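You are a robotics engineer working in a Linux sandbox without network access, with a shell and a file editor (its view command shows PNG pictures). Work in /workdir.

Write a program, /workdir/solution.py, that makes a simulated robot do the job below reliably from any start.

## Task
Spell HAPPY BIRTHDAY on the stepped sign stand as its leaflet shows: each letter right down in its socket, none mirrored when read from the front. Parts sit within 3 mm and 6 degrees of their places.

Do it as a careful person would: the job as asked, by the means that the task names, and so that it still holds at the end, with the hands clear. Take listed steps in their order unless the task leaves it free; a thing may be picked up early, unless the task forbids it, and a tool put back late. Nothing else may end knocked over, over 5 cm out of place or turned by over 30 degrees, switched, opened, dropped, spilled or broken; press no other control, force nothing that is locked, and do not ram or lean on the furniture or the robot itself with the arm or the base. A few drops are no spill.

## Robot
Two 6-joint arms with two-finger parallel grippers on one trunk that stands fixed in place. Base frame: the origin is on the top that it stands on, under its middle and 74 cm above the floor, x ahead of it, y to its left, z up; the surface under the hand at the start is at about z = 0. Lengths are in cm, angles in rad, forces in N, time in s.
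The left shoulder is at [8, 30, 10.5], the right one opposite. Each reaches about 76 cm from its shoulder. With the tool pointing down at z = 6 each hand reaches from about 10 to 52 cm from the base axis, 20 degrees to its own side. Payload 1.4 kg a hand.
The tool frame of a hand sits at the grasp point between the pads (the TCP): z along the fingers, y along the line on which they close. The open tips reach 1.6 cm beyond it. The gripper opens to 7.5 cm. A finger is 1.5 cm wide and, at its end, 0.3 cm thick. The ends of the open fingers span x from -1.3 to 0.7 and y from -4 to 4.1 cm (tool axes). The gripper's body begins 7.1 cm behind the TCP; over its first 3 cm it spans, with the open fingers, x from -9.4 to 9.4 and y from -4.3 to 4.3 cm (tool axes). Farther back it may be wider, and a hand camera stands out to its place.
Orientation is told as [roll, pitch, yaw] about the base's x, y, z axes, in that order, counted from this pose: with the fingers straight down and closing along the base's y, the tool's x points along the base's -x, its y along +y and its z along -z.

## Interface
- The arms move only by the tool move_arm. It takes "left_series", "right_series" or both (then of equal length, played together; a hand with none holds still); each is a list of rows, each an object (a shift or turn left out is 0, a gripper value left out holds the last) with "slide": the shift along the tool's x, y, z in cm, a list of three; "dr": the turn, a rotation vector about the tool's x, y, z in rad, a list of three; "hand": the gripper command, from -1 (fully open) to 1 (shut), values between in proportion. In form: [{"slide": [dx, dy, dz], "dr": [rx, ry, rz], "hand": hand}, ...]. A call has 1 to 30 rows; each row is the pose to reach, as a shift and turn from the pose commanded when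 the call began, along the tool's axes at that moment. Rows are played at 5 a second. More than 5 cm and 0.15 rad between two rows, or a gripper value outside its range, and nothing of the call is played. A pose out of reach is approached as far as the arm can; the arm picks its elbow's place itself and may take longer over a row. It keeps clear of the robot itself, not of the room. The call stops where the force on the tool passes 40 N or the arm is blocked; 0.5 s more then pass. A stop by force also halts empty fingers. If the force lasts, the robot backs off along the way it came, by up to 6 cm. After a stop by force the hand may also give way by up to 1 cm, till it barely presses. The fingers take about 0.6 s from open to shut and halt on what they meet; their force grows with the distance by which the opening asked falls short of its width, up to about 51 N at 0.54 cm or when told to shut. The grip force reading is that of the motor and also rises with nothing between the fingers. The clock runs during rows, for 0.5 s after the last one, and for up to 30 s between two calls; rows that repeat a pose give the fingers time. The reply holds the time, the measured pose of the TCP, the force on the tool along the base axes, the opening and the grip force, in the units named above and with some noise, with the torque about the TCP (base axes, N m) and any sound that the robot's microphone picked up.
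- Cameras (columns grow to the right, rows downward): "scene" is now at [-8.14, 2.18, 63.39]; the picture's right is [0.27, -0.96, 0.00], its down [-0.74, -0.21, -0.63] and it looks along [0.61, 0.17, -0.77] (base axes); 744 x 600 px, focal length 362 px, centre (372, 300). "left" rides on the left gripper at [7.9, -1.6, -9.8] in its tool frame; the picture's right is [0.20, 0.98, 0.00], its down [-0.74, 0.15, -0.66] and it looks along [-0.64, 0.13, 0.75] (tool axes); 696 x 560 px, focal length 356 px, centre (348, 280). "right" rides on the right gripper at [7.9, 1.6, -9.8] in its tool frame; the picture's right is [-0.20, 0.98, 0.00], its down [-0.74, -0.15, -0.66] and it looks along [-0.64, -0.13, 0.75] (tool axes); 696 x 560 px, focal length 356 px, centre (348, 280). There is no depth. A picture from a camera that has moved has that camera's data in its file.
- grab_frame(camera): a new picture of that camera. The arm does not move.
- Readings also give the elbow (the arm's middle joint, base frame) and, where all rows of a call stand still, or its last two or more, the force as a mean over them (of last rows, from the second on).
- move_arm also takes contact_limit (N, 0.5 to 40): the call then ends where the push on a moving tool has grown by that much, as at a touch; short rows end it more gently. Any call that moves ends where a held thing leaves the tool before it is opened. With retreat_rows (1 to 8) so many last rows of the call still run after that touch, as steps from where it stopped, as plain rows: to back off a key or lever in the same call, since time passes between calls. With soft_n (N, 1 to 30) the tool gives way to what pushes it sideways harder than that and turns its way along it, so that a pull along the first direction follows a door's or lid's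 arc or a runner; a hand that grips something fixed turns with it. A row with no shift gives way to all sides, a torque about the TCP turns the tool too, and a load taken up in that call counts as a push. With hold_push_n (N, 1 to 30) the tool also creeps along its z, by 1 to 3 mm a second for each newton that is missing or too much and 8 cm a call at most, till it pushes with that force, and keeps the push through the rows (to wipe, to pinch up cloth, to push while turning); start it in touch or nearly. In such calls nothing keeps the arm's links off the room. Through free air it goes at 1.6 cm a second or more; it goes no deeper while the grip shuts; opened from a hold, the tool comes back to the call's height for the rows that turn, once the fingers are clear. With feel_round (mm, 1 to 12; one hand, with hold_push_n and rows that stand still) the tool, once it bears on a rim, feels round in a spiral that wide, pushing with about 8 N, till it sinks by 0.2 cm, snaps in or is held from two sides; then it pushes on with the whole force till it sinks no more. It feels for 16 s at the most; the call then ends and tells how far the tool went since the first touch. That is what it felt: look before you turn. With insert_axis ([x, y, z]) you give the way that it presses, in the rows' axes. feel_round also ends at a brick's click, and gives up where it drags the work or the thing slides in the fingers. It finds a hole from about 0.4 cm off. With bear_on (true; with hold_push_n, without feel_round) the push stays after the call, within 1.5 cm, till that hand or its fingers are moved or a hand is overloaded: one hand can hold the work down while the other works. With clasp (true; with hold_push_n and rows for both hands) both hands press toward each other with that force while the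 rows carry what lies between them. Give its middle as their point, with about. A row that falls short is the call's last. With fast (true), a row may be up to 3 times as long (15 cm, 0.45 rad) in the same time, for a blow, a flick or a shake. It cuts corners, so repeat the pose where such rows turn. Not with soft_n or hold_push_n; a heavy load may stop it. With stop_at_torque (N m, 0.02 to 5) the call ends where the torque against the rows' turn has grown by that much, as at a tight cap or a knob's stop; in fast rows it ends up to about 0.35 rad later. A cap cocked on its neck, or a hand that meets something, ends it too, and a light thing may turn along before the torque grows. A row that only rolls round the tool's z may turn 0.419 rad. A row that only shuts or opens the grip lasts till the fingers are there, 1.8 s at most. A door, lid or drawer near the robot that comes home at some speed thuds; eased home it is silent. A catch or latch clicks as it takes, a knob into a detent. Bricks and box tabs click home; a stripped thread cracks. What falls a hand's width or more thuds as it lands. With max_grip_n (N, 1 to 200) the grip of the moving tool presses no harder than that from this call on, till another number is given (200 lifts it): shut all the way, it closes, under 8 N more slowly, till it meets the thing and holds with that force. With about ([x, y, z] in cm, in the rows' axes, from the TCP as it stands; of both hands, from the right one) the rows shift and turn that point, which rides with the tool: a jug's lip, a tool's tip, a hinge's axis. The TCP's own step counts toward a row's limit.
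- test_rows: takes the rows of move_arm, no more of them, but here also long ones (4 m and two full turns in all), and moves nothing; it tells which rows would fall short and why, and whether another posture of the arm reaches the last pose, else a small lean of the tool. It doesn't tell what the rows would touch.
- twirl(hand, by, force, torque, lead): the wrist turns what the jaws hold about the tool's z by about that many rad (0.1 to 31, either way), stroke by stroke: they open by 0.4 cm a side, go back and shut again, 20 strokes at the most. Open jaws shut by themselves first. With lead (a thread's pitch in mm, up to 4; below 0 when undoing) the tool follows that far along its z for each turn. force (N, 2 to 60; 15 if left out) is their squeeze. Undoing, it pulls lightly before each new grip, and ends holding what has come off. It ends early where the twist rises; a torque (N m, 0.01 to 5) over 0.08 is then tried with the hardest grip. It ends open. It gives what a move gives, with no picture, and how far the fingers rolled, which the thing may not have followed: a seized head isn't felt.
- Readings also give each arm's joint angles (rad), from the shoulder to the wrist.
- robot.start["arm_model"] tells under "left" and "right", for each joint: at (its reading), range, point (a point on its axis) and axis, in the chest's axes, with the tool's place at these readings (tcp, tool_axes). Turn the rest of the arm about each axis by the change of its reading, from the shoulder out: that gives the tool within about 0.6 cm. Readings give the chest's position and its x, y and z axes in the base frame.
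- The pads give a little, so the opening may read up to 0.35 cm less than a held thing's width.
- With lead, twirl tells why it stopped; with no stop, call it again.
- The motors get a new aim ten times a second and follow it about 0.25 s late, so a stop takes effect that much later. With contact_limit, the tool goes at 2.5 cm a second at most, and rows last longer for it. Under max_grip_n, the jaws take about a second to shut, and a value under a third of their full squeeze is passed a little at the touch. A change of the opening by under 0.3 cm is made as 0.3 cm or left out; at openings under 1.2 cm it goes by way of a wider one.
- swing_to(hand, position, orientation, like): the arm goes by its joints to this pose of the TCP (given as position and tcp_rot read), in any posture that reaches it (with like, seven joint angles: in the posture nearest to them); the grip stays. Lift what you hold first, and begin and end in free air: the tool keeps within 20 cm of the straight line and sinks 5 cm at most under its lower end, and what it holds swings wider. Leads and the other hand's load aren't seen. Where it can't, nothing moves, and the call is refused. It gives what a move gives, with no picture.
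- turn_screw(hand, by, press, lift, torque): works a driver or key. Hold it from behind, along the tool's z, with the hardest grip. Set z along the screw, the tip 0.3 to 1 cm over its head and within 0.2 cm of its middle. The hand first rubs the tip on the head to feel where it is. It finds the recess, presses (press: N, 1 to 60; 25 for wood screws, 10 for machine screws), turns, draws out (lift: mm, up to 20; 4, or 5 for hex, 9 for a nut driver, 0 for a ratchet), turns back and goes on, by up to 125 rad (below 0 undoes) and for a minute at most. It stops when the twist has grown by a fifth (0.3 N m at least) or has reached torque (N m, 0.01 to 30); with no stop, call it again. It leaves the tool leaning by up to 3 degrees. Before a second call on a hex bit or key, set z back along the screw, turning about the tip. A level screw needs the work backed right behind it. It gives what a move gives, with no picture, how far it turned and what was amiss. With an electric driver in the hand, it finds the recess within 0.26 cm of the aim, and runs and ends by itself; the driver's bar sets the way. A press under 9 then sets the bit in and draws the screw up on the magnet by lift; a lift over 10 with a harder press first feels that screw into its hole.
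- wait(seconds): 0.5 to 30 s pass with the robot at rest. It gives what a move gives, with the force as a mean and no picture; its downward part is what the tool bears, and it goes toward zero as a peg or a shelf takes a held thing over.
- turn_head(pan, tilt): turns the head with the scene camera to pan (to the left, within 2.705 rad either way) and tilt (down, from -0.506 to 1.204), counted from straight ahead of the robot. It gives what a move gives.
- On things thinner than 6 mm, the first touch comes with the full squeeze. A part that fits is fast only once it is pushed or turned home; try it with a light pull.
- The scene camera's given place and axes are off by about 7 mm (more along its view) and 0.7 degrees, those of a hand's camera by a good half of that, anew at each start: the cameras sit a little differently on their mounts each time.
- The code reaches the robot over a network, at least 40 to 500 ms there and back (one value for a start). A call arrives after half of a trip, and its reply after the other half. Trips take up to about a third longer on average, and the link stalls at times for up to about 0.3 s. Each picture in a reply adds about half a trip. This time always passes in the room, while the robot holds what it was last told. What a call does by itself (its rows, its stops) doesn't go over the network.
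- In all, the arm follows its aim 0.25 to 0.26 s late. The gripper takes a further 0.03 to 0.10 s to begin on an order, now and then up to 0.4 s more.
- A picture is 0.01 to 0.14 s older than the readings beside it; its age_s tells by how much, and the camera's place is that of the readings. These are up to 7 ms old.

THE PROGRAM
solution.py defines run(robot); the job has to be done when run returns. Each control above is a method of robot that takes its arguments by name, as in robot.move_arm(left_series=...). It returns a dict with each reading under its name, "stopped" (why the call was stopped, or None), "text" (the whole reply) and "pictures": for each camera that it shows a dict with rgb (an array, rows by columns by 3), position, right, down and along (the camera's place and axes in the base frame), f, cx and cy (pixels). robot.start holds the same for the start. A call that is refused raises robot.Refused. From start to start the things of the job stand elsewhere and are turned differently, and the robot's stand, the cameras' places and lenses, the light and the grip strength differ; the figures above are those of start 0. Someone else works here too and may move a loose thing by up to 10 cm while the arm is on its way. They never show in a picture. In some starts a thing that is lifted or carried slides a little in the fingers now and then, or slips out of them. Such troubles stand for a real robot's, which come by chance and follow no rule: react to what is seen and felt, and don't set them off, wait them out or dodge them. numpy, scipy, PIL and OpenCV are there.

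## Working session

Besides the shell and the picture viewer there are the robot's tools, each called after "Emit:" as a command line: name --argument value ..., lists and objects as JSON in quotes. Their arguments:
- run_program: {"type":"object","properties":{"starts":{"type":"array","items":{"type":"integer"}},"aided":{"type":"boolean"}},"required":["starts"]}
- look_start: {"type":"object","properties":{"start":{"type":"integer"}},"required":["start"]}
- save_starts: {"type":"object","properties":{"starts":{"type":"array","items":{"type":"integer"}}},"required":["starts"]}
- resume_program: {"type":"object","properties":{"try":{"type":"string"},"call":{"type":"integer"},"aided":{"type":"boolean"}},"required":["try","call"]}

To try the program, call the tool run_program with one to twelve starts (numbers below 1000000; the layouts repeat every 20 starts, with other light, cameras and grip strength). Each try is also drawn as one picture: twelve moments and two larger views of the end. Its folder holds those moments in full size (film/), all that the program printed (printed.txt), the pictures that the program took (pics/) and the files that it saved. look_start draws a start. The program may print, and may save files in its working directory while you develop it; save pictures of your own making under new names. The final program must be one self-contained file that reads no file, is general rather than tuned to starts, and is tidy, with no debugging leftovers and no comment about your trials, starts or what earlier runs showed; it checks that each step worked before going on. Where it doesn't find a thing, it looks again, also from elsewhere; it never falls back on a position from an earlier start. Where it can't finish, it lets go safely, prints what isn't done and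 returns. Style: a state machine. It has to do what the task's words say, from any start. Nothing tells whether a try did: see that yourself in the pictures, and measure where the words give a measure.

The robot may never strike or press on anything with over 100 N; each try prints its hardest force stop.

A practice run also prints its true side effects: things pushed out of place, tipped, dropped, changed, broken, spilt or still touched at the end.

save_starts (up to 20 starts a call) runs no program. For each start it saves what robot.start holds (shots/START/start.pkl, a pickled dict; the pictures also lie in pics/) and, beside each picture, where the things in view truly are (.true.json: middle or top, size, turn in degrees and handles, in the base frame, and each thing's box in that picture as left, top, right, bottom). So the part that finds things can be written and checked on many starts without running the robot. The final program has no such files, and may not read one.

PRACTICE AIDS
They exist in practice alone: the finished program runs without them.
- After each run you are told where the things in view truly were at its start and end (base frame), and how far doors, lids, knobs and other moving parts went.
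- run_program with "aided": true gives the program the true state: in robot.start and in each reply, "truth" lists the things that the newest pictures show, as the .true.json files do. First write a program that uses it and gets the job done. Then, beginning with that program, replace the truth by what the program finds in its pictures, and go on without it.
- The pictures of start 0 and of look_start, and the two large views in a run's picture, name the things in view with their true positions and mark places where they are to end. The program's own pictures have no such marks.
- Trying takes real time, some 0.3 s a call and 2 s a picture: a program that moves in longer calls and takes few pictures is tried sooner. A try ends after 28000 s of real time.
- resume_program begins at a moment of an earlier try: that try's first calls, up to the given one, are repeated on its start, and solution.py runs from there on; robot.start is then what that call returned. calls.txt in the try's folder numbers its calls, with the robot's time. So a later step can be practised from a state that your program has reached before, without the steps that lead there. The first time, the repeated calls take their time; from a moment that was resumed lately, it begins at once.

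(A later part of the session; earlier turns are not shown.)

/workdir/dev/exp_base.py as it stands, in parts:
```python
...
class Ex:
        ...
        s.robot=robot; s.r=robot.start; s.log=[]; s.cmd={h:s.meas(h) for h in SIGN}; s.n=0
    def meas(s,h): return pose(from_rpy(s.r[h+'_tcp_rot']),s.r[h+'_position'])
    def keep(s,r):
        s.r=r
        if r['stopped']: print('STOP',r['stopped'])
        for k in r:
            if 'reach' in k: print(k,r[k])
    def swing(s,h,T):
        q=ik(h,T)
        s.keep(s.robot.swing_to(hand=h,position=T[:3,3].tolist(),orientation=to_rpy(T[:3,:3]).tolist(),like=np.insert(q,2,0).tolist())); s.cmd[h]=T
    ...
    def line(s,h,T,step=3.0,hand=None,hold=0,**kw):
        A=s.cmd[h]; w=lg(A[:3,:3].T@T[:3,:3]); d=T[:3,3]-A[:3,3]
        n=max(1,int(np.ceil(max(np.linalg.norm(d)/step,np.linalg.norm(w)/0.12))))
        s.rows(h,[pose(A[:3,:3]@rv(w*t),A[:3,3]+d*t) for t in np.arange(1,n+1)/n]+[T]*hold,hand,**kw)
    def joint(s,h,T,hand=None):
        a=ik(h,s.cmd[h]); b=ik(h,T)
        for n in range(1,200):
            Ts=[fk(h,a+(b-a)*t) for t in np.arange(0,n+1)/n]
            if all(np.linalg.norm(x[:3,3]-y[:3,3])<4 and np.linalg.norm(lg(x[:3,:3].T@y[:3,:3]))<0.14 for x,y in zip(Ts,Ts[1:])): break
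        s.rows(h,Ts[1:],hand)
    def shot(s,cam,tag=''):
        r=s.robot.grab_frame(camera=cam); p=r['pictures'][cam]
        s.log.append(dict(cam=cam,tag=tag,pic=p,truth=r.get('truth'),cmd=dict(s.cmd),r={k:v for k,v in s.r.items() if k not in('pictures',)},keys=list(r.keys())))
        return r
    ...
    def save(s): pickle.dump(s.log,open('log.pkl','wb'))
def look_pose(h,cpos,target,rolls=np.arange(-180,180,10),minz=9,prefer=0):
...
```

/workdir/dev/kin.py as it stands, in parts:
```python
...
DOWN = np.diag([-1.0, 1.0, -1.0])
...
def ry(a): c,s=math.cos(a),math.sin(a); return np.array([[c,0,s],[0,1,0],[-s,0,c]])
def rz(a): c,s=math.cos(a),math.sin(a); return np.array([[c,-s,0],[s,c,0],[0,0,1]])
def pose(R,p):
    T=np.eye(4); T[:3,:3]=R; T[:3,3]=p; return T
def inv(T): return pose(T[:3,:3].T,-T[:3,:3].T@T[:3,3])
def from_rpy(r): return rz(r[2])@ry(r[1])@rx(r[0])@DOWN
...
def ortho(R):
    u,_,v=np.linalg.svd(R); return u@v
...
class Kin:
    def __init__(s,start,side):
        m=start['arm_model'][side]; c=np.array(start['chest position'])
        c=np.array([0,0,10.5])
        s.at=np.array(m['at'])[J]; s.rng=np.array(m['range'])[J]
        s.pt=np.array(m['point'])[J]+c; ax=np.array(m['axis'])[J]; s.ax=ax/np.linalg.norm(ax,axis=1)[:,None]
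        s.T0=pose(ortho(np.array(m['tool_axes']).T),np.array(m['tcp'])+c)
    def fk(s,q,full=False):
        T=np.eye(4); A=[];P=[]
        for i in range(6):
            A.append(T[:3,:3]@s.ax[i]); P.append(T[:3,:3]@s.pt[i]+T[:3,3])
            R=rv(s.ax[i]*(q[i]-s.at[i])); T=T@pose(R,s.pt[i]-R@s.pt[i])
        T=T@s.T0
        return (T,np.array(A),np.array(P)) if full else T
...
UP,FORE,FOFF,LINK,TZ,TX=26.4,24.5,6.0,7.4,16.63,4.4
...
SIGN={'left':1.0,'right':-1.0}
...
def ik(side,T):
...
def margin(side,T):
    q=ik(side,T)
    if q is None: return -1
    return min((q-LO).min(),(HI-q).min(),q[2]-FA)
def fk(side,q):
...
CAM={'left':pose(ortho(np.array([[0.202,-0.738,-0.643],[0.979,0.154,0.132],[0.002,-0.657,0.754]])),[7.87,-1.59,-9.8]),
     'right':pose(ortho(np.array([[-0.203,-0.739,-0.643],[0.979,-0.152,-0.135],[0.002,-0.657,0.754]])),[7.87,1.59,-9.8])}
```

Emit:
run_program --starts '[1]' --aided true

```text
start 1: the program ran to its end; ended at 54 s after 61 calls; force stops 0; side effects: none; picture: runs/004_start1/film.png
truly, at the start (base frame, cm): birthday sign stand middle [39.1, 15.8, 3.4], turned -92.0 degrees; capital h sign letter middle [13.4, 12.4, 2.5], turned -125.0 degrees; capital a sign letter middle [19.7, 44.8, 2.5], turned 68.0 degrees; capital p sign letter middle [39.2, -5.2, 2.5], turned -147.0 degrees; capital p sign letter middle [45.6, 40.2, 2.5], turned -63.0 degrees; capital y sign letter middle [21.9, 19.8, 2.5], turned -129.0 degrees; capital b sign letter middle [31.4, -5.9, 2.5], turned -100.0 degrees; capital i sign letter middle [34.7, 38.1, 2.5], turned 118.0 degrees; capital r sign letter middle [27.7, 17.9, 2.5], turned -91.0 degrees; capital t sign letter middle [19.1, 12.2, 2.5], turned -150.0 degrees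; capital h sign letter middle [35.3, -17.1, 2.5], turned -83.0 degrees; capital d sign letter middle [14.8, 27.1, 2.5], turned 77.0 degrees; capital a sign letter middle [27.1, -13.9, 2.5], turned 134.0 degrees; capital y sign letter middle [46.5, 47.1, 2.5], turned 31.0 degrees; screen panel middle [42.0, -27.0, 2.0], turned -90.0 degrees; eraser bar middle [33.0, -27.0, 2.8], turned 0.0 degrees
truly, at the end (base frame, cm): birthday sign stand middle [39.1, 15.8, 3.4], turned -92.0 degrees; capital h sign letter middle [13.4, 12.4, 2.5], turned -125.0 degrees; capital a sign letter middle [19.7, 44.8, 2.5], turned 68.0 degrees; capital p sign letter middle [39.2, -5.2, 2.5], turned -147.0 degrees; capital p sign letter middle [45.6, 40.2, 2.5], turned -63.0 degrees; capital y sign letter middle [21.9, 19.8, 2.5], turned -129.0 degrees; capital b sign letter middle [31.4, -5.9, 2.5], turned -100.0 degrees; capital i sign letter middle [34.7, 38.1, 2.5], turned 118.0 degrees; capital r sign letter middle [27.7, 17.9, 2.5], turned -91.0 degrees; capital t sign letter middle [19.1, 12.2, 2.5], turned -150.0 degrees; capital h sign letter middle [35.3, -17.1, 2.5], turned -83.0 degrees; capital d sign letter middle [14.8, 27.1, 2.5], turned 77.0 degrees; capital a sign letter middle [27.1, -13.9, 2.5], turned 134.0 degrees; capital y sign letter middle [46.5, 47.1, 2.5], turned 31.0 degrees; birthday sign leaflet middle [58.0, 11.7, 13.3], turned -86.0 degrees; eraser bar middle [33.0, -27.0, 2.8], turned 0.0 degrees
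[[ 0.49100859 -0.78872712  0.369892   31.01478017]
 [-0.77806371 -0.20607027  0.59342388 -5.73343281]
 [-0.39182577 -0.57917577 -0.71486223 30.99890843]
 [ 0.          0.          0.          1.        ]]
-1.9198621771937625 0.16914495935624507 [35.34823949 10.27423272 29.12439276]
-1.3962634015954636 0.33091834000963827 [33.60967635 10.99781704 27.84325252]
-0.7853981633974483 0.33091834000963827 [32.49538865 12.9988849  26.51791363]
0.0 0.33091834000963827 [33.05358343 16.23921479 25.79024184]
0.7853981633974483 0.33091834000963827 [35.47863309 18.45967721 26.51791363]
1.3962634015954636 0.33091834000963827 [37.76452584 18.60321802 27.84325252]
1.9198621771937625 0.10913068625623046 [39.31275073 17.53122186 29.12439276]
-1.9198621771937625 0.16914495935624507 [35.34823949 10.27423272 29.12439276]
-1.3962634015954636 0.33091834000963827 [33.60967635 10.99781704 27.84325252]
-0.7853981633974483 0.33091834000963827 [32.49538865 12.9988849  26.51791363]
0.0 0.33091834000963827 [33.05358343 16.23921479 25.79024184]
0.7853981633974483 0.33091834000963827 [35.47863309 18.45967721 26.51791363]
1.3962634015954636 0.33091834000963827 [37.76452584 18.60321802 27.84325252]
1.9198621771937625 0.10913068625623046 [39.31275073 17.53122186 29.12439276]
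```

```bash
cd /workdir; ls runs/004_start1; python3 -c "
import pickle,cv2,numpy as np
L=pickle.load(open('runs/004_start1/log.pkl','rb'))
print(L[0]['keys'])
for l in L:
    for t in l['truth']:
        if 'leaf' in t['name']: print(t); break
    else: continue
    break
R=[l['pic']['rgb'][:,:,::-1] for l in L if l['cam']=='right']
g=lambda im:(255*(im/255.)**0.6).astype(np.uint8)
R=[cv2.resize(g(r[60:340,200:560]),None,fx=1.5,fy=1.5) for r in R]
cv2.imwrite('view/a.jpg',np.vstack([np.hstack(R[:4]),np.hstack(R[4:7]+[R[7]]),np.hstack(R[10:14])]))
"
```

```text
calls.txt
film
film.png
log.pkl
pics
printed.txt
solution.py
['stopped', 'text', 'taken', 'truth', 'pictures']
{'name': 'birthday sign leaflet', 'centre': [58.0, 11.7, 13.3], 'size': [42.0, 19.3, 26.5], 'yaw': -86.0, 'tilt': 0, 'foot_top_z': [0.0, 26.5]}
```

View /workdir/view/a.jpg

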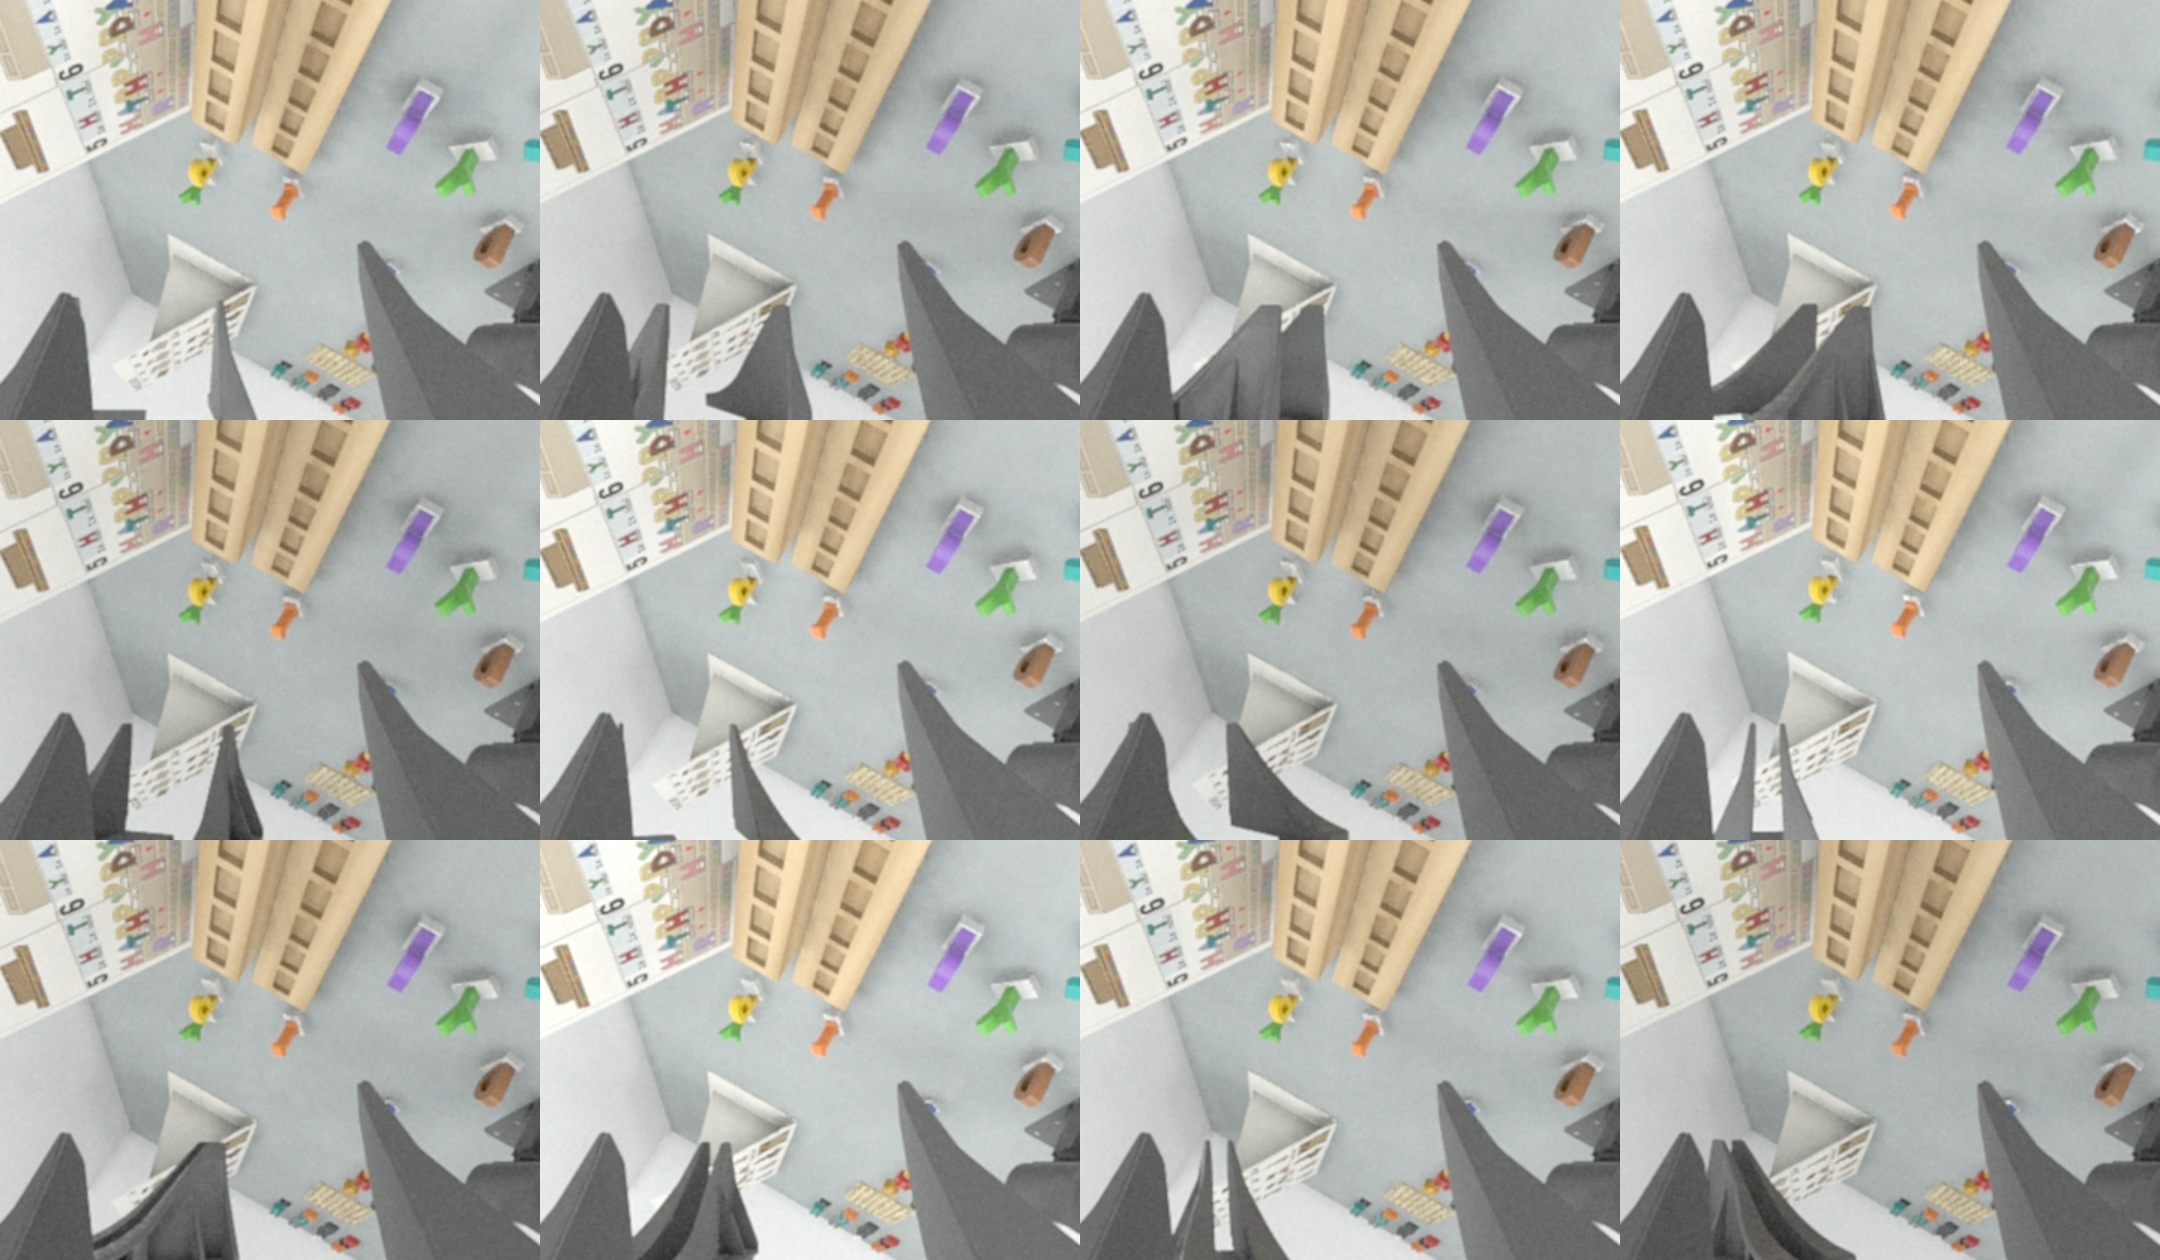

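```bash
cd /workdir/dev; cat > exp1.py <<'E'
def run(robot):
    e=Ex(robot)
    e.swing('left',pose(DOWN,[30,30,16])); e.swing('right',pose(DOWN,[30,-30,16]))
    TR=look_pose('right',np.array([30,-14,32.]),[31,17,46],minz=15)
    e.joint('right',TR)
    for hand in (-1,0.65):
      for roll in np.radians([-112,-95,-60,-25,0,25,50,80,112]):
        R=rz(-0.5)@ry(-0.45)@DOWN@rz(roll)
        W=np.array([28,19,40.]); T=pose(R,W+R@[TX,0,TZ])
        if margin('left',T)<0.03: continue
        e.joint('left',T,hand); e.keep(robot.wait(seconds=0.5))
        e.shot('right'); e.shot('scene')
        if abs(roll)<0.01: e.shot('left')
    e.save()
E
cat kin.py exp_base.py exp1.py > ../solution.py; python3 - <<'E'
exec(open('../solution.py').read())
np.set_printoptions(precision=2,suppress=True)
print(look_pose('right',np.array([30,-14,32.]),[31,17,46],minz=15))
for roll in np.radians([-112,0,112]):
        R=rz(-0.5)@ry(-0.45)@DOWN@rz(roll)
        W=np.array([28,19,40.]); T=pose(R,W+R@[TX,0,TZ])
        print(roll,margin('left',T),T[:3,3])
E
```

```text
[[ 0.19 -0.98  0.03 30.32]
 [-0.29 -0.03  0.96 -2.3 ]
 [-0.94 -0.19 -0.29 36.86]
 [ 0.    0.    0.    1.  ]]
-1.9547687622336491 0.13696737060094866 [33.69 11.24 25.74]
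0.0 0.2460170026093378 [30.87 17.43 23.11]
1.9547687622336491 0.07149510493175337 [37.61 18.4  25.74]
```

Emit:
run_program --starts '[8]'

```text
start 8: the program ran to its end; ended at 94 s after 77 calls; force stops 0; side effects: none; picture: runs/005_start8/film.png
truly, at the start (base frame, cm): birthday sign stand middle [43.3, 20.3, 3.4], turned -95.0 degrees; capital h sign letter middle [33.1, 4.6, 2.5], turned -68.0 degrees; capital p sign letter middle [46.9, -5.1, 2.5], turned 12.0 degrees; capital p sign letter middle [49.7, 44.8, 2.5], turned -29.0 degrees; capital y sign letter middle [32.6, 29.2, 2.5], turned -25.0 degrees; capital b sign letter middle [41.0, -2.4, 2.5], turned -129.0 degrees; capital i sign letter middle [39.4, 40.5, 2.5], turned 95.0 degrees; capital r sign letter middle [28.2, 23.3, 2.5], turned 138.0 degrees; capital t sign letter middle [30.2, 13.9, 2.5], turned -130.0 degrees; capital h sign letter middle [37.4, -10.6, 2.5], turned -111.0 degrees; capital d sign letter middle [29.1, 35.9, 2.5], turned 79.0 degrees; capital a sign letter middle [24.5, -5.9, 2.5], turned -172.0 degrees; capital y sign letter middle [42.0, 52.2, 2.5], turned -29.0 degrees; eraser bar middle [38.0, -22.0, 2.8], turned 0.0 degrees; parts rest middle [40.0, -22.0, 1.0], turned -90.0 degrees; screen panel middle [47.0, -22.0, 2.0], turned -90.0 degrees
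truly, at the end (base frame, cm): birthday sign stand middle [43.3, 20.3, 3.4], turned -95.0 degrees; capital h sign letter middle [33.1, 4.6, 2.5], turned -68.0 degrees; capital a sign letter middle [27.6, 45.7, 2.5], turned 50.0 degrees; capital p sign letter middle [46.9, -5.1, 2.5], turned 12.0 degrees; capital p sign letter middle [49.7, 44.8, 2.5], turned -29.0 degrees; capital y sign letter middle [32.6, 29.2, 2.5], turned -25.0 degrees; capital b sign letter middle [41.0, -2.4, 2.5], turned -129.0 degrees; capital i sign letter middle [39.4, 40.5, 2.5], turned 95.0 degrees; capital r sign letter middle [28.2, 23.3, 2.5], turned 138.0 degrees; capital t sign letter middle [30.2, 13.9, 2.5], turned -130.0 degrees; capital h sign letter middle [37.4, -10.6, 2.5], turned -111.0 degrees; capital d sign letter middle [29.1, 35.9, 2.5], turned 79.0 degrees; capital a sign letter middle [24.5, -5.9, 2.5], turned -172.0 degrees; capital y sign letter middle [42.0, 52.2, 2.5], turned -29.0 degrees; birthday sign leaflet middle [62.8, 16.1, 13.3], turned -94.0 degrees; drawing stylus middle [30.9, -22.0, 2.1], turned -90.0 degrees
```

```bash
cd /workdir; python3 -c "
import pickle,cv2,numpy as np,glob
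L=pickle.load(open(sorted(glob.glob('runs/*/log.pkl'))[-1],'rb'))
R=[l['pic']['rgb'][::-1,::-1,::-1] for l in L if l['cam']=='right']
g=lambda im:(255*(im/255.)**0.6).astype(np.uint8)
R=[cv2.resize(g(r[180:530,170:500]),None,fx=1.5,fy=1.5) for r in R]
cv2.imwrite('view/a.jpg',np.vstack([np.hstack([R[i] for i in (0,1,2,3)]),np.hstack([R[i] for i in (4,5,7,8)]),np.hstack([R[i] for i in (10,12,13,15)])]))
"
```

```text
(no output)
```

View /workdir/view/a.jpg

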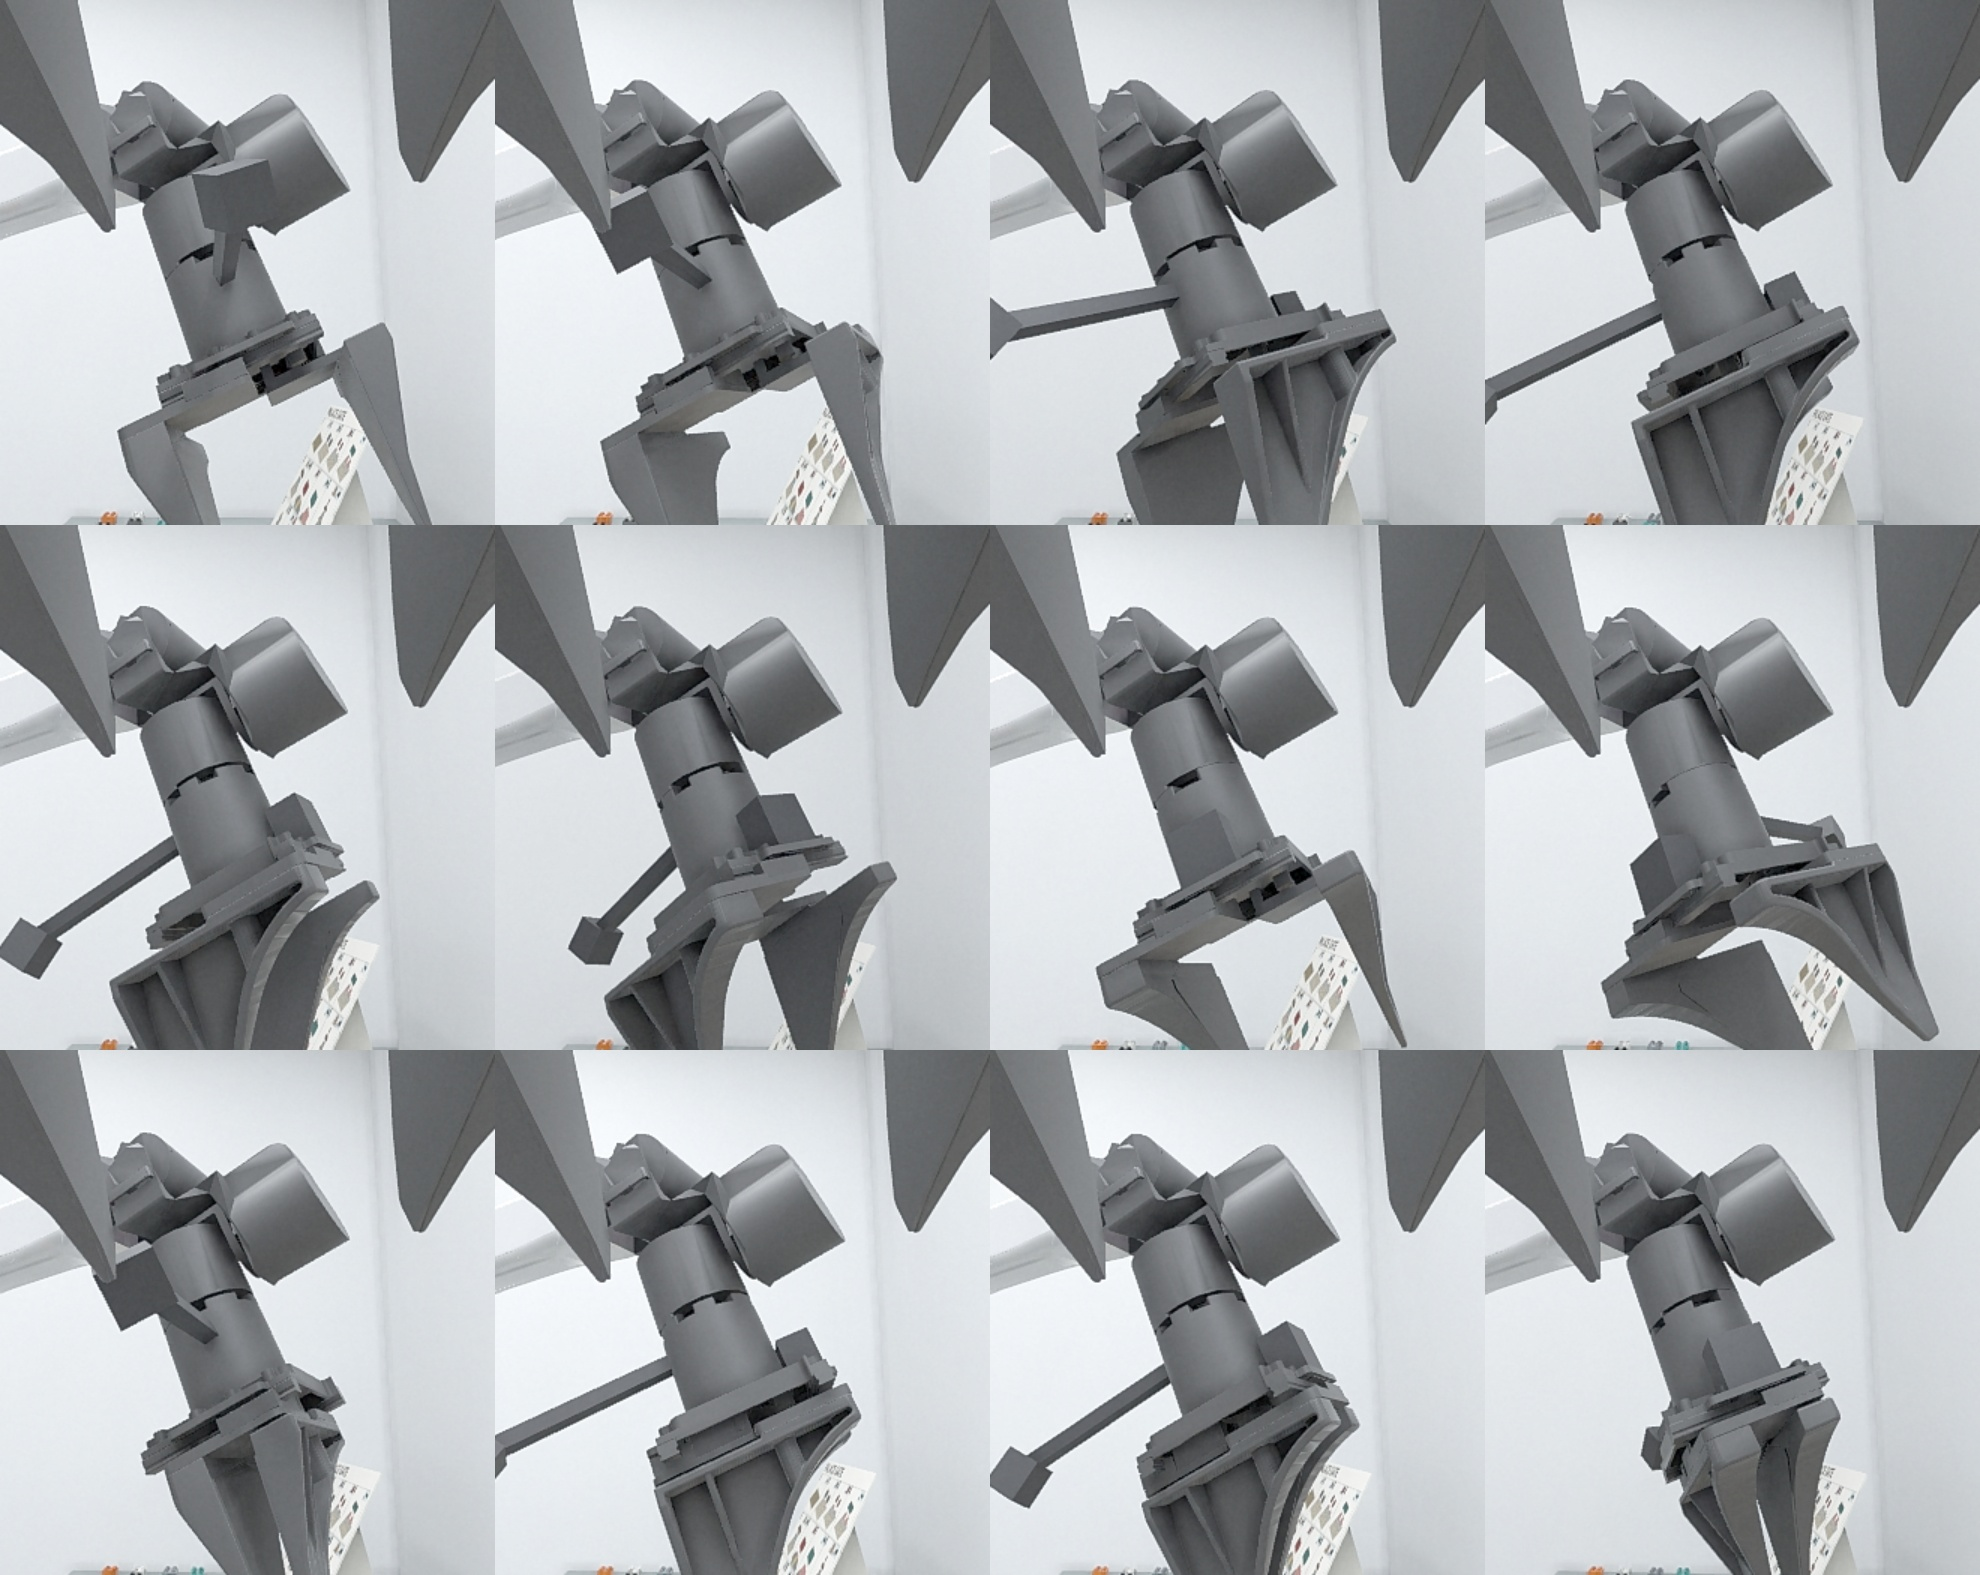

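```bash
cd /workdir/dev; cat > util.py <<'E'
import pickle,cv2,numpy as np,glob,json
from kin import *
np.set_printoptions(precision=3,suppress=True,linewidth=200)
def camT(p): return pose(ortho(np.array([p['right'],p['down'],p['along']]).T),p['position'])
def toolT(r,h): return pose(from_rpy(r[h+'_tcp_rot']),r[h+'_position'])
def proj(p,C,X):
    Y=(X-C[:3,3])@C[:3,:3]; return np.stack([p['f']*Y[...,0]/Y[...,2]+p['cx']-0.5,p['f']*Y[...,1]/Y[...,2]+p['cy']-0.5],-1)
def rect(p,C,T,ax,ur,vr,w,s=30,grid=1,gam=0.6):
    u,v=np.meshgrid(np.arange(ur[0],ur[1],1/s),np.arange(vr[0],vr[1],1/s))
    X=np.zeros(u.shape+(3,)); X[...,ax[0]]=u; X[...,ax[1]]=v; X[...,3-ax[0]-ax[1]]=w
    uv=proj(p,C,X@T[:3,:3].T+T[:3,3]).astype(np.float32)
    im=cv2.remap(p['rgb'][:,:,::-1].copy(),uv[...,0],uv[...,1],cv2.INTER_CUBIC); im=(255*(im/255.)**gam).astype(np.uint8)
    if grid:
      o=im.copy()
      for a in np.arange(np.ceil(ur[0]),ur[1],grid):
        x=int(round((a-ur[0])*s)); cv2.line(o,(x,0),(x,o.shape[0]),(0,0,255) if a%5==0 else (0,200,0),1); cv2.putText(im,'%g'%a,(x-8,12),0,0.4,(255,0,0),1)
      for a in np.arange(np.ceil(vr[0]),vr[1],grid):
        x=int(round((a-vr[0])*s)); cv2.line(o,(0,x),(o.shape[1],x),(0,0,255) if a%5==0 else (0,200,0),1); cv2.putText(im,'%g'%a,(0,x+4),0,0.4,(255,0,0),1)
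      im=cv2.addWeighted(im,0.7,o,0.3,0)
    return im
E
python3 - <<'E'
from util import *
L=[l for l in pickle.load(open('../runs/005_start8/log.pkl','rb')) if l['cam']=='right']
ims=[]
for i,ax,ur,w in ((12,(0,2),(-15,12),None),(15,(1,2),(-8,8),-4),(6,(1,2),(-8,8),-4)):
    l=L[i]; T=toolT(l['r'],'left'); C=camT(l['pic']); c=(inv(T)@C)[:3,3]; print(c,l['r']['left_gripper_width'])
    ims.append(rect(l['pic'],C,T,ax,ur,(-28,4),0 if w is None else w,s=32))
cv2.imwrite('../view/a.jpg',np.hstack(ims))
E
```

```text
[ -3.503 -30.88   -1.695] 1.33
[-33.995  -8.897  -1.688] 1.33
[-33.953  -8.987  -1.596] 7.51
```

View /workdir/view/a.jpg

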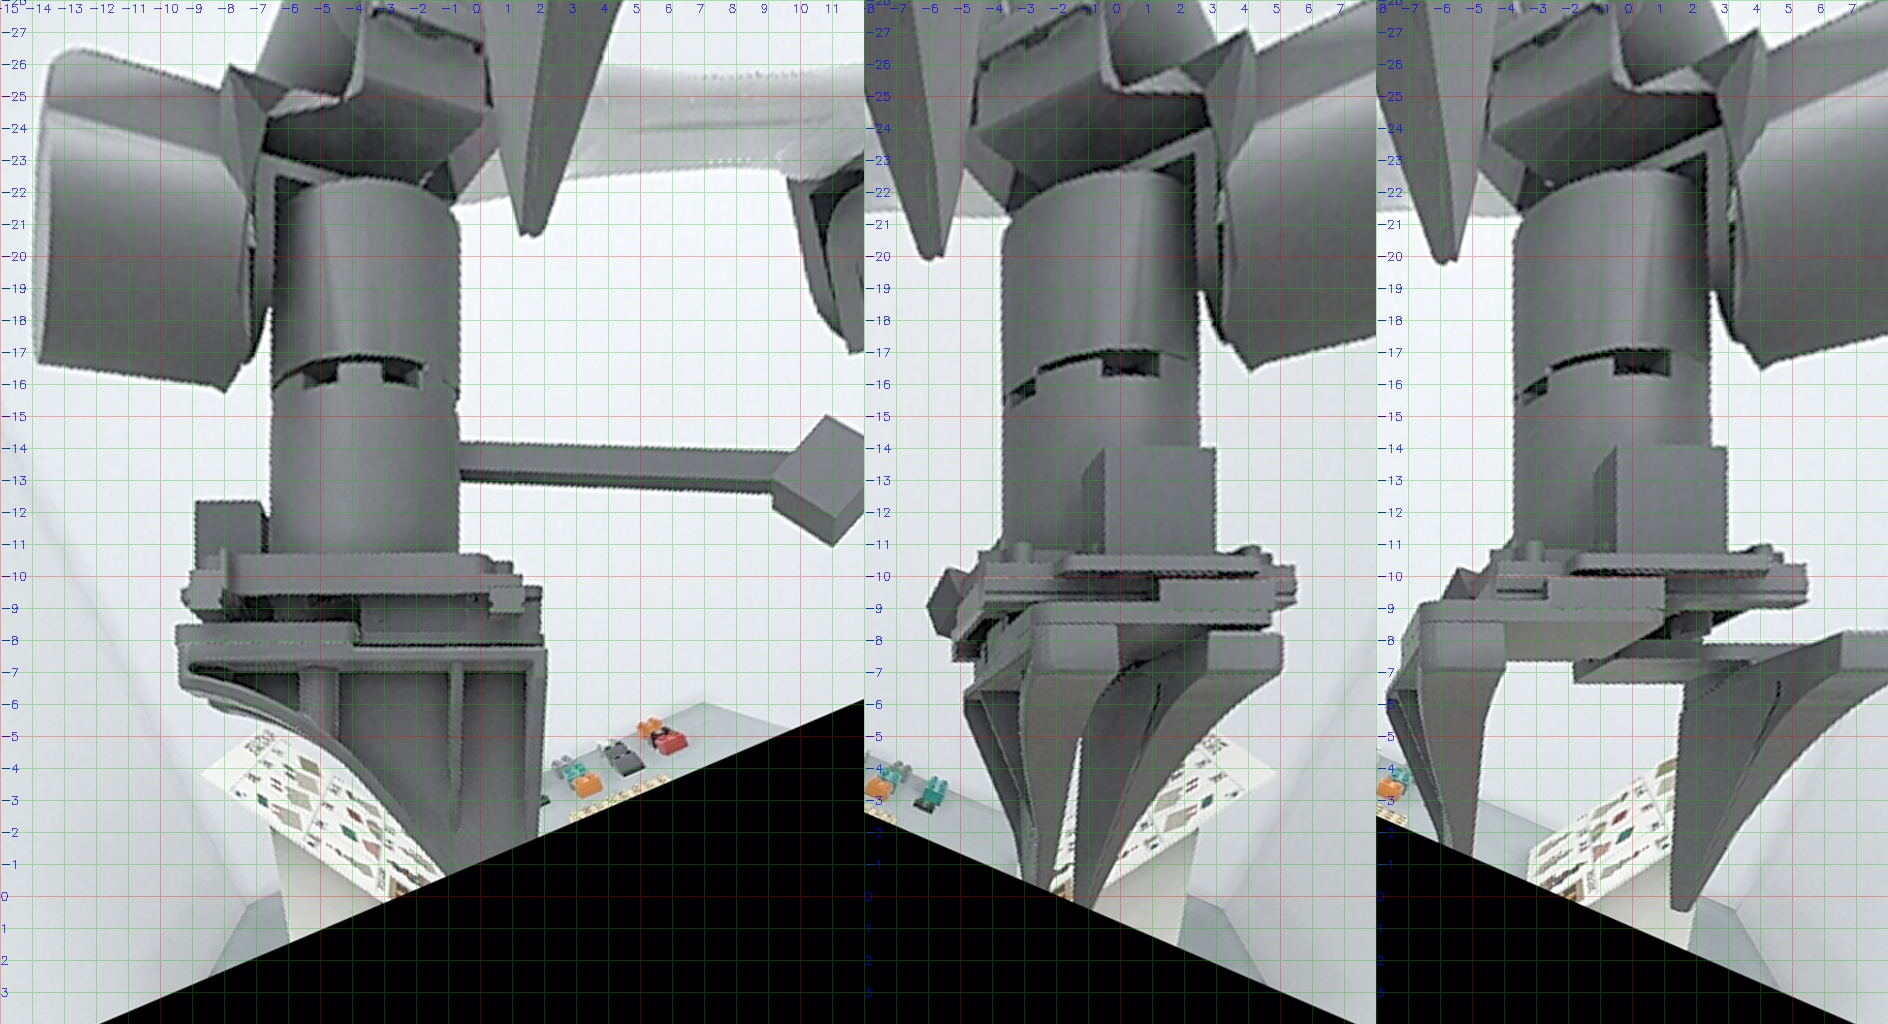

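```bash
cd /workdir/dev; cat > exp2.py <<'E'
GP=np.array([[0,0,1.6],[0,4,1.6],[0,-4,1.6],[-9.6,6,-5],[-9.6,-6,-5],[1,6,-6],[1,-6,-6],[10.5,0,-9],[8.7,3,-8.7],[8.7,-3,-8.7],[10.5,0,-12]])
def safe(h,T,xmax):
    P=GP@T[:3,:3].T+T[:3,3]
    return P[:,2].min()>7.5 and (P[:,0]-0.3*P[:,2]).max()<xmax and margin(h,T)>0.1
def run(robot):
    e=Ex(robot)
    e.swing('left',pose(DOWN,[28,32,18])); e.swing('right',pose(DOWN,[28,-32,18]))
    tr=e.shot('scene')['truth']
    st=[t for t in tr if 'stand' in t['name']][0]; c=np.array(st['centre']); xmax=c[0]+5
    rng=np.random.default_rng(int(c[0]*10))
    home={h:e.cmd[h] for h in SIGN}
    def go(h,T):
        a=ik(h,e.cmd[h]); b=ik(h,T)
        if not all(safe(h,fk(h,a+(b-a)*t),xmax+2) for t in np.linspace(0.05,0.95,15)):
            e.joint(h,home[h]); a=ik(h,home[h])
            if not all(safe(h,fk(h,a+(b-a)*t),xmax+2) for t in np.linspace(0.05,0.95,15)): return False
        e.joint(h,T); e.keep(robot.wait(seconds=0.5)); return True
    for h in SIGN:
        s=SIGN[h]
        for t in tr:
            if 'letter' not in t['name']: continue
            p=np.array(t['centre'])
            if (p[1]>3)!=(s>0): continue
            n=0
            for az in (0,180,45,-45,135,-135,90,-90):
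                a=math.radians(t['yaw']+90+az); u=np.array([math.cos(a),math.sin(a),0])
                for tilt,hd,z in ((42,8,12.5),(30,7,14.5),(15,5,17)):
                    R=rz(a+math.pi)@ry(-math.radians(tilt))@DOWN
                    cp=p*[1,1,0]+u*hd+[0,0,z]; T=pose(R,cp-R@CAM[h][:3,3])
                    if safe(h,T,xmax) and go(h,T):
                        e.shot(h,('letter',t['name'][8],az,t)); n+=1; break
                if n>=4: break
        n=0
        for k in range(3000):
            R=rz(rng.uniform(-2.2,2.2))@ry(-rng.uniform(-0.1,0.55))@DOWN
            T=pose(R,c+[rng.uniform(-18,6),rng.uniform(-22,22),rng.uniform(5,13)])
            if not safe(h,T,xmax): continue
            C=T@CAM[h]; S=(c+np.array([[x,y,0] for x in(-3,3) for y in (-12,-8,-4,0,4,8,12)])-C[:3,3])@C[:3,:3]
            uv=S[:,:2]/S[:,2:]*356
            if ((S[:,2]>0)&(abs(uv[:,0])<330)&(uv[:,1]>-270)&(uv[:,1]<0)).sum()<7: continue
            if go(h,T):
                e.shot(h,('stand',)); n+=1
                if n>=30: break
        e.joint(h,home[h])
    e.save()
E
cat kin.py exp_base.py exp2.py > ../solution.py
```

```text
(no output)
```

Emit:
run_program --starts '[3,10,15]' --aided true

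```text
start 3: the program ran to its end; ended at 1388 s after 1174 calls; force stops 0; side effects: none; picture: runs/006_start3/film.png
truly, at the start (base frame, cm): birthday sign stand middle [38.9, 6.9, 3.4], turned -87.0 degrees; capital h sign letter middle [21.4, -14.6, 2.5], turned -94.0 degrees; capital a sign letter middle [17.1, 22.4, 2.5], turned 81.0 degrees; capital p sign letter middle [37.3, -20.6, 2.5], turned 174.0 degrees; capital p sign letter middle [41.8, 29.1, 2.5], turned -50.0 degrees; capital y sign letter middle [25.8, 20.0, 2.5], turned -14.0 degrees; capital b sign letter middle [36.8, -15.3, 2.5], turned -94.0 degrees; capital i sign letter middle [35.2, 30.8, 2.5], turned -179.0 degrees; capital r sign letter middle [27.0, 11.2, 2.5], turned -45.0 degrees; capital t sign letter middle [26.1, -1.8, 2.5], turned -149.0 degrees; capital h sign letter middle [43.9, -24.4, 2.5], turned -45.0 degrees; capital d sign letter middle [19.5, 15.7, 2.5], turned 129.0 degrees; capital a sign letter middle [31.3, -16.9, 2.5], turned -81.0 degrees; capital y sign letter middle [35.1, 39.1, 2.5], turned 89.0 degrees; screen panel middle [42.0, -37.0, 2.0], turned -90.0 degrees; eraser bar middle [33.0, -37.0, 2.8], turned 0.0 degrees
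truly, at the end (base frame, cm): birthday sign stand middle [38.9, 6.9, 3.4], turned -87.0 degrees; capital h sign letter middle [21.4, -14.6, 2.5], turned -94.0 degrees; capital a sign letter middle [17.1, 22.4, 2.5], turned 81.0 degrees; capital p sign letter middle [37.3, -20.6, 2.5], turned 174.0 degrees; capital p sign letter middle [41.8, 29.1, 2.5], turned -50.0 degrees; capital y sign letter middle [25.8, 20.0, 2.5], turned -14.0 degrees; capital b sign letter middle [36.8, -15.3, 2.5], turned -94.0 degrees; capital i sign letter middle [35.2, 30.8, 2.5], turned -179.0 degrees; capital r sign letter middle [27.0, 11.2, 2.5], turned -45.0 degrees; capital t sign letter middle [26.1, -1.8, 2.5], turned -149.0 degrees; capital h sign letter middle [43.9, -24.4, 2.5], turned -45.0 degrees; capital d sign letter middle [19.5, 15.7, 2.5], turned 129.0 degrees; capital a sign letter middle [31.3, -16.9, 2.5], turned -81.0 degrees; capital y sign letter middle [35.1, 39.1, 2.5], turned 89.0 degrees; drawing stylus middle [25.9, -37.0, 2.1], turned -90.0 degrees; eraser bar middle [33.0, -37.0, 2.8], turned 0.0 degrees

start 10: the program ran to its end; ended at 995 s after 1094 calls; force stops 0; side effects: none; picture: runs/006_start10/film.png
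truly, at the start (base frame, cm): birthday sign stand middle [38.1, 9.1, 3.4], turned -86.0 degrees; capital h sign letter middle [20.5, -2.3, 2.5], turned -113.0 degrees; capital a sign letter middle [25.6, 39.1, 2.5], turned 116.0 degrees; capital p sign letter middle [45.3, -14.2, 2.5], turned -144.0 degrees; capital p sign letter middle [37.8, 31.2, 2.5], turned -41.0 degrees; capital y sign letter middle [17.5, 4.0, 2.5], turned 2.0 degrees; capital b sign letter middle [21.6, -8.4, 2.5], turned -76.0 degrees; capital i sign letter middle [28.8, 31.3, 2.5], turned -54.0 degrees; capital r sign letter middle [26.7, 5.7, 2.5], turned -13.0 degrees; capital t sign letter middle [21.1, 9.0, 2.5], turned -161.0 degrees; capital h sign letter middle [35.0, -21.8, 2.5], turned 24.0 degrees; capital d sign letter middle [28.5, 19.3, 2.5], turned 89.0 degrees; capital a sign letter middle [28.5, -21.9, 2.5], turned 151.0 degrees; capital y sign letter middle [39.7, 38.8, 2.5], turned -100.0 degrees; screen panel middle [42.0, -37.0, 2.0], turned -90.0 degrees; eraser bar middle [33.0, -37.0, 2.8], turned 0.0 degrees
truly, at the end (base frame, cm): birthday sign stand middle [38.1, 9.1, 3.4], turned -86.0 degrees; capital h sign letter middle [20.5, -2.3, 2.5], turned -113.0 degrees; capital a sign letter middle [25.6, 39.1, 2.5], turned 116.0 degrees; capital p sign letter middle [45.3, -14.2, 2.5], turned -144.0 degrees; capital p sign letter middle [37.8, 31.2, 2.5], turned -41.0 degrees; capital y sign letter middle [17.5, 4.0, 2.5], turned 2.0 degrees; capital b sign letter middle [21.6, -8.4, 2.5], turned -76.0 degrees; capital i sign letter middle [28.8, 31.3, 2.5], turned -54.0 degrees; capital r sign letter middle [26.7, 5.7, 2.5], turned -13.0 degrees; capital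 t sign letter middle [21.1, 9.0, 2.5], turned -161.0 degrees; capital h sign letter middle [35.0, -21.8, 2.5], turned 24.0 degrees; capital d sign letter middle [28.5, 19.3, 2.5], turned 89.0 degrees; capital a sign letter middle [28.5, -21.9, 2.5], turned 151.0 degrees; capital y sign letter middle [39.7, 38.8, 2.5], turned -100.0 degrees; drawing stylus middle [25.9, -37.0, 2.1], turned -90.0 degrees; eraser bar middle [33.0, -37.0, 2.8], turned 0.0 degrees

start 15: the program ran to its end; ended at 877 s after 1088 calls; force stops 0; side effects: none; picture: runs/006_start15/film.png
truly, at the start (base frame, cm): birthday sign stand middle [41.0, 8.4, 3.4], turned -92.0 degrees; capital h sign letter middle [29.0, -9.2, 2.5], turned -104.0 degrees; capital a sign letter middle [19.1, 26.1, 2.5], turned 48.0 degrees; capital p sign letter middle [41.7, -11.8, 2.5], turned 173.0 degrees; capital p sign letter middle [41.6, 33.2, 2.5], turned 130.0 degrees; capital y sign letter middle [24.4, 13.1, 2.5], turned -9.0 degrees; capital b sign letter middle [34.4, -17.1, 2.5], turned -20.0 degrees; capital i sign letter middle [32.7, 32.9, 2.5], turned 129.0 degrees; capital r sign letter middle [31.4, 0.8, 2.5], turned -103.0 degrees; capital t sign letter middle [19.9, 3.9, 2.5], turned -104.0 degrees; capital h sign letter middle [44.3, -23.9, 2.5], turned -113.0 degrees; capital d sign letter middle [29.4, 23.5, 2.5], turned 38.0 degrees; capital a sign letter middle [24.2, -8.0, 2.5], turned -94.0 degrees; capital y sign letter middle [42.4, 38.9, 2.5], turned 56.0 degrees; screen panel middle [42.0, -37.0, 2.0], turned -90.0 degrees; eraser bar middle [33.0, -37.0, 2.8], turned 0.0 degrees
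truly, at the end (base frame, cm): birthday sign stand middle [41.0, 8.4, 3.4], turned -92.0 degrees; capital h sign letter middle [29.0, -9.2, 2.5], turned -104.0 degrees; capital a sign letter middle [19.1, 26.1, 2.5], turned 48.0 degrees; capital p sign letter middle [41.7, -11.8, 2.5], turned 173.0 degrees; capital p sign letter middle [41.6, 33.2, 2.5], turned 130.0 degrees; capital y sign letter middle [24.4, 13.1, 2.5], turned -9.0 degrees; capital b sign letter middle [34.4, -17.1, 2.5], turned -20.0 degrees; capital i sign letter middle [32.7, 32.9, 2.5], turned 129.0 degrees; capital r sign letter middle [31.4, 0.8, 2.5], turned -103.0 degrees; capital t sign letter middle [19.9, 3.9, 2.5], turned -104.0 degrees; capital h sign letter middle [44.3, -23.9, 2.5], turned -113.0 degrees; capital d sign letter middle [29.4, 23.5, 2.5], turned 38.0 degrees; capital a sign letter middle [24.2, -8.0, 2.5], turned -94.0 degrees; capital y sign letter middle [42.4, 38.9, 2.5], turned 56.0 degrees; drawing stylus middle [25.9, -37.0, 2.1], turned -90.0 degrees; eraser bar middle [33.0, -37.0, 2.8], turned 0.0 degrees
```

```bash
cd /workdir/dev; ls ../runs; python3 - <<'E'
from util import *
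for f in sorted(glob.glob('../runs/*/log.pkl'))[-3:]:
    L=pickle.load(open(f,'rb'))
    print(f,[(l['tag'][1],l['tag'][2]) for l in L if l['tag'] and l['tag'][0]=='letter'],sum(l['tag']==('stand',) for l in L))
E
```

```text
002_start1
003_start0
004_start1
005_start8
006_start10
006_start15
006_start3
../runs/006_start10/log.pkl [] 0
../runs/006_start15/log.pkl [] 0
../runs/006_start3/log.pkl [] 0
```

```bash
cd /workdir/dev; rm -rf ../runs/006_*; sed -i "s/pose(DOWN,\[28,32,18\])/pose(ry(-0.35)@DOWN,[30,32,22])/; s/pose(DOWN,\[28,-32,18\])/pose(ry(-0.35)@DOWN,[30,-32,22])/" exp2.py
python3 - <<'E'
s=open('exp2.py').read()
s=s.replace("""            e.joint(h,home[h]); a=ik(h,home[h])
            if not all(safe(h,fk(h,a+(b-a)*t),xmax+2) for t in np.linspace(0.05,0.95,15)): return False
""","""            a=ik(h,home[h])
            if not all(safe(h,fk(h,a+(b-a)*t),xmax+2) for t in np.linspace(0.05,0.95,15)): return False
            e.joint(h,home[h])
""")
open('exp2.py','w').write(s)
from kin import *
print(margin('left',pose(ry(-0.35)@DOWN,[30,32,22])))
E
cat kin.py exp_base.py exp2.py > ../solution.py
```

```text
0.15853850503078837
```

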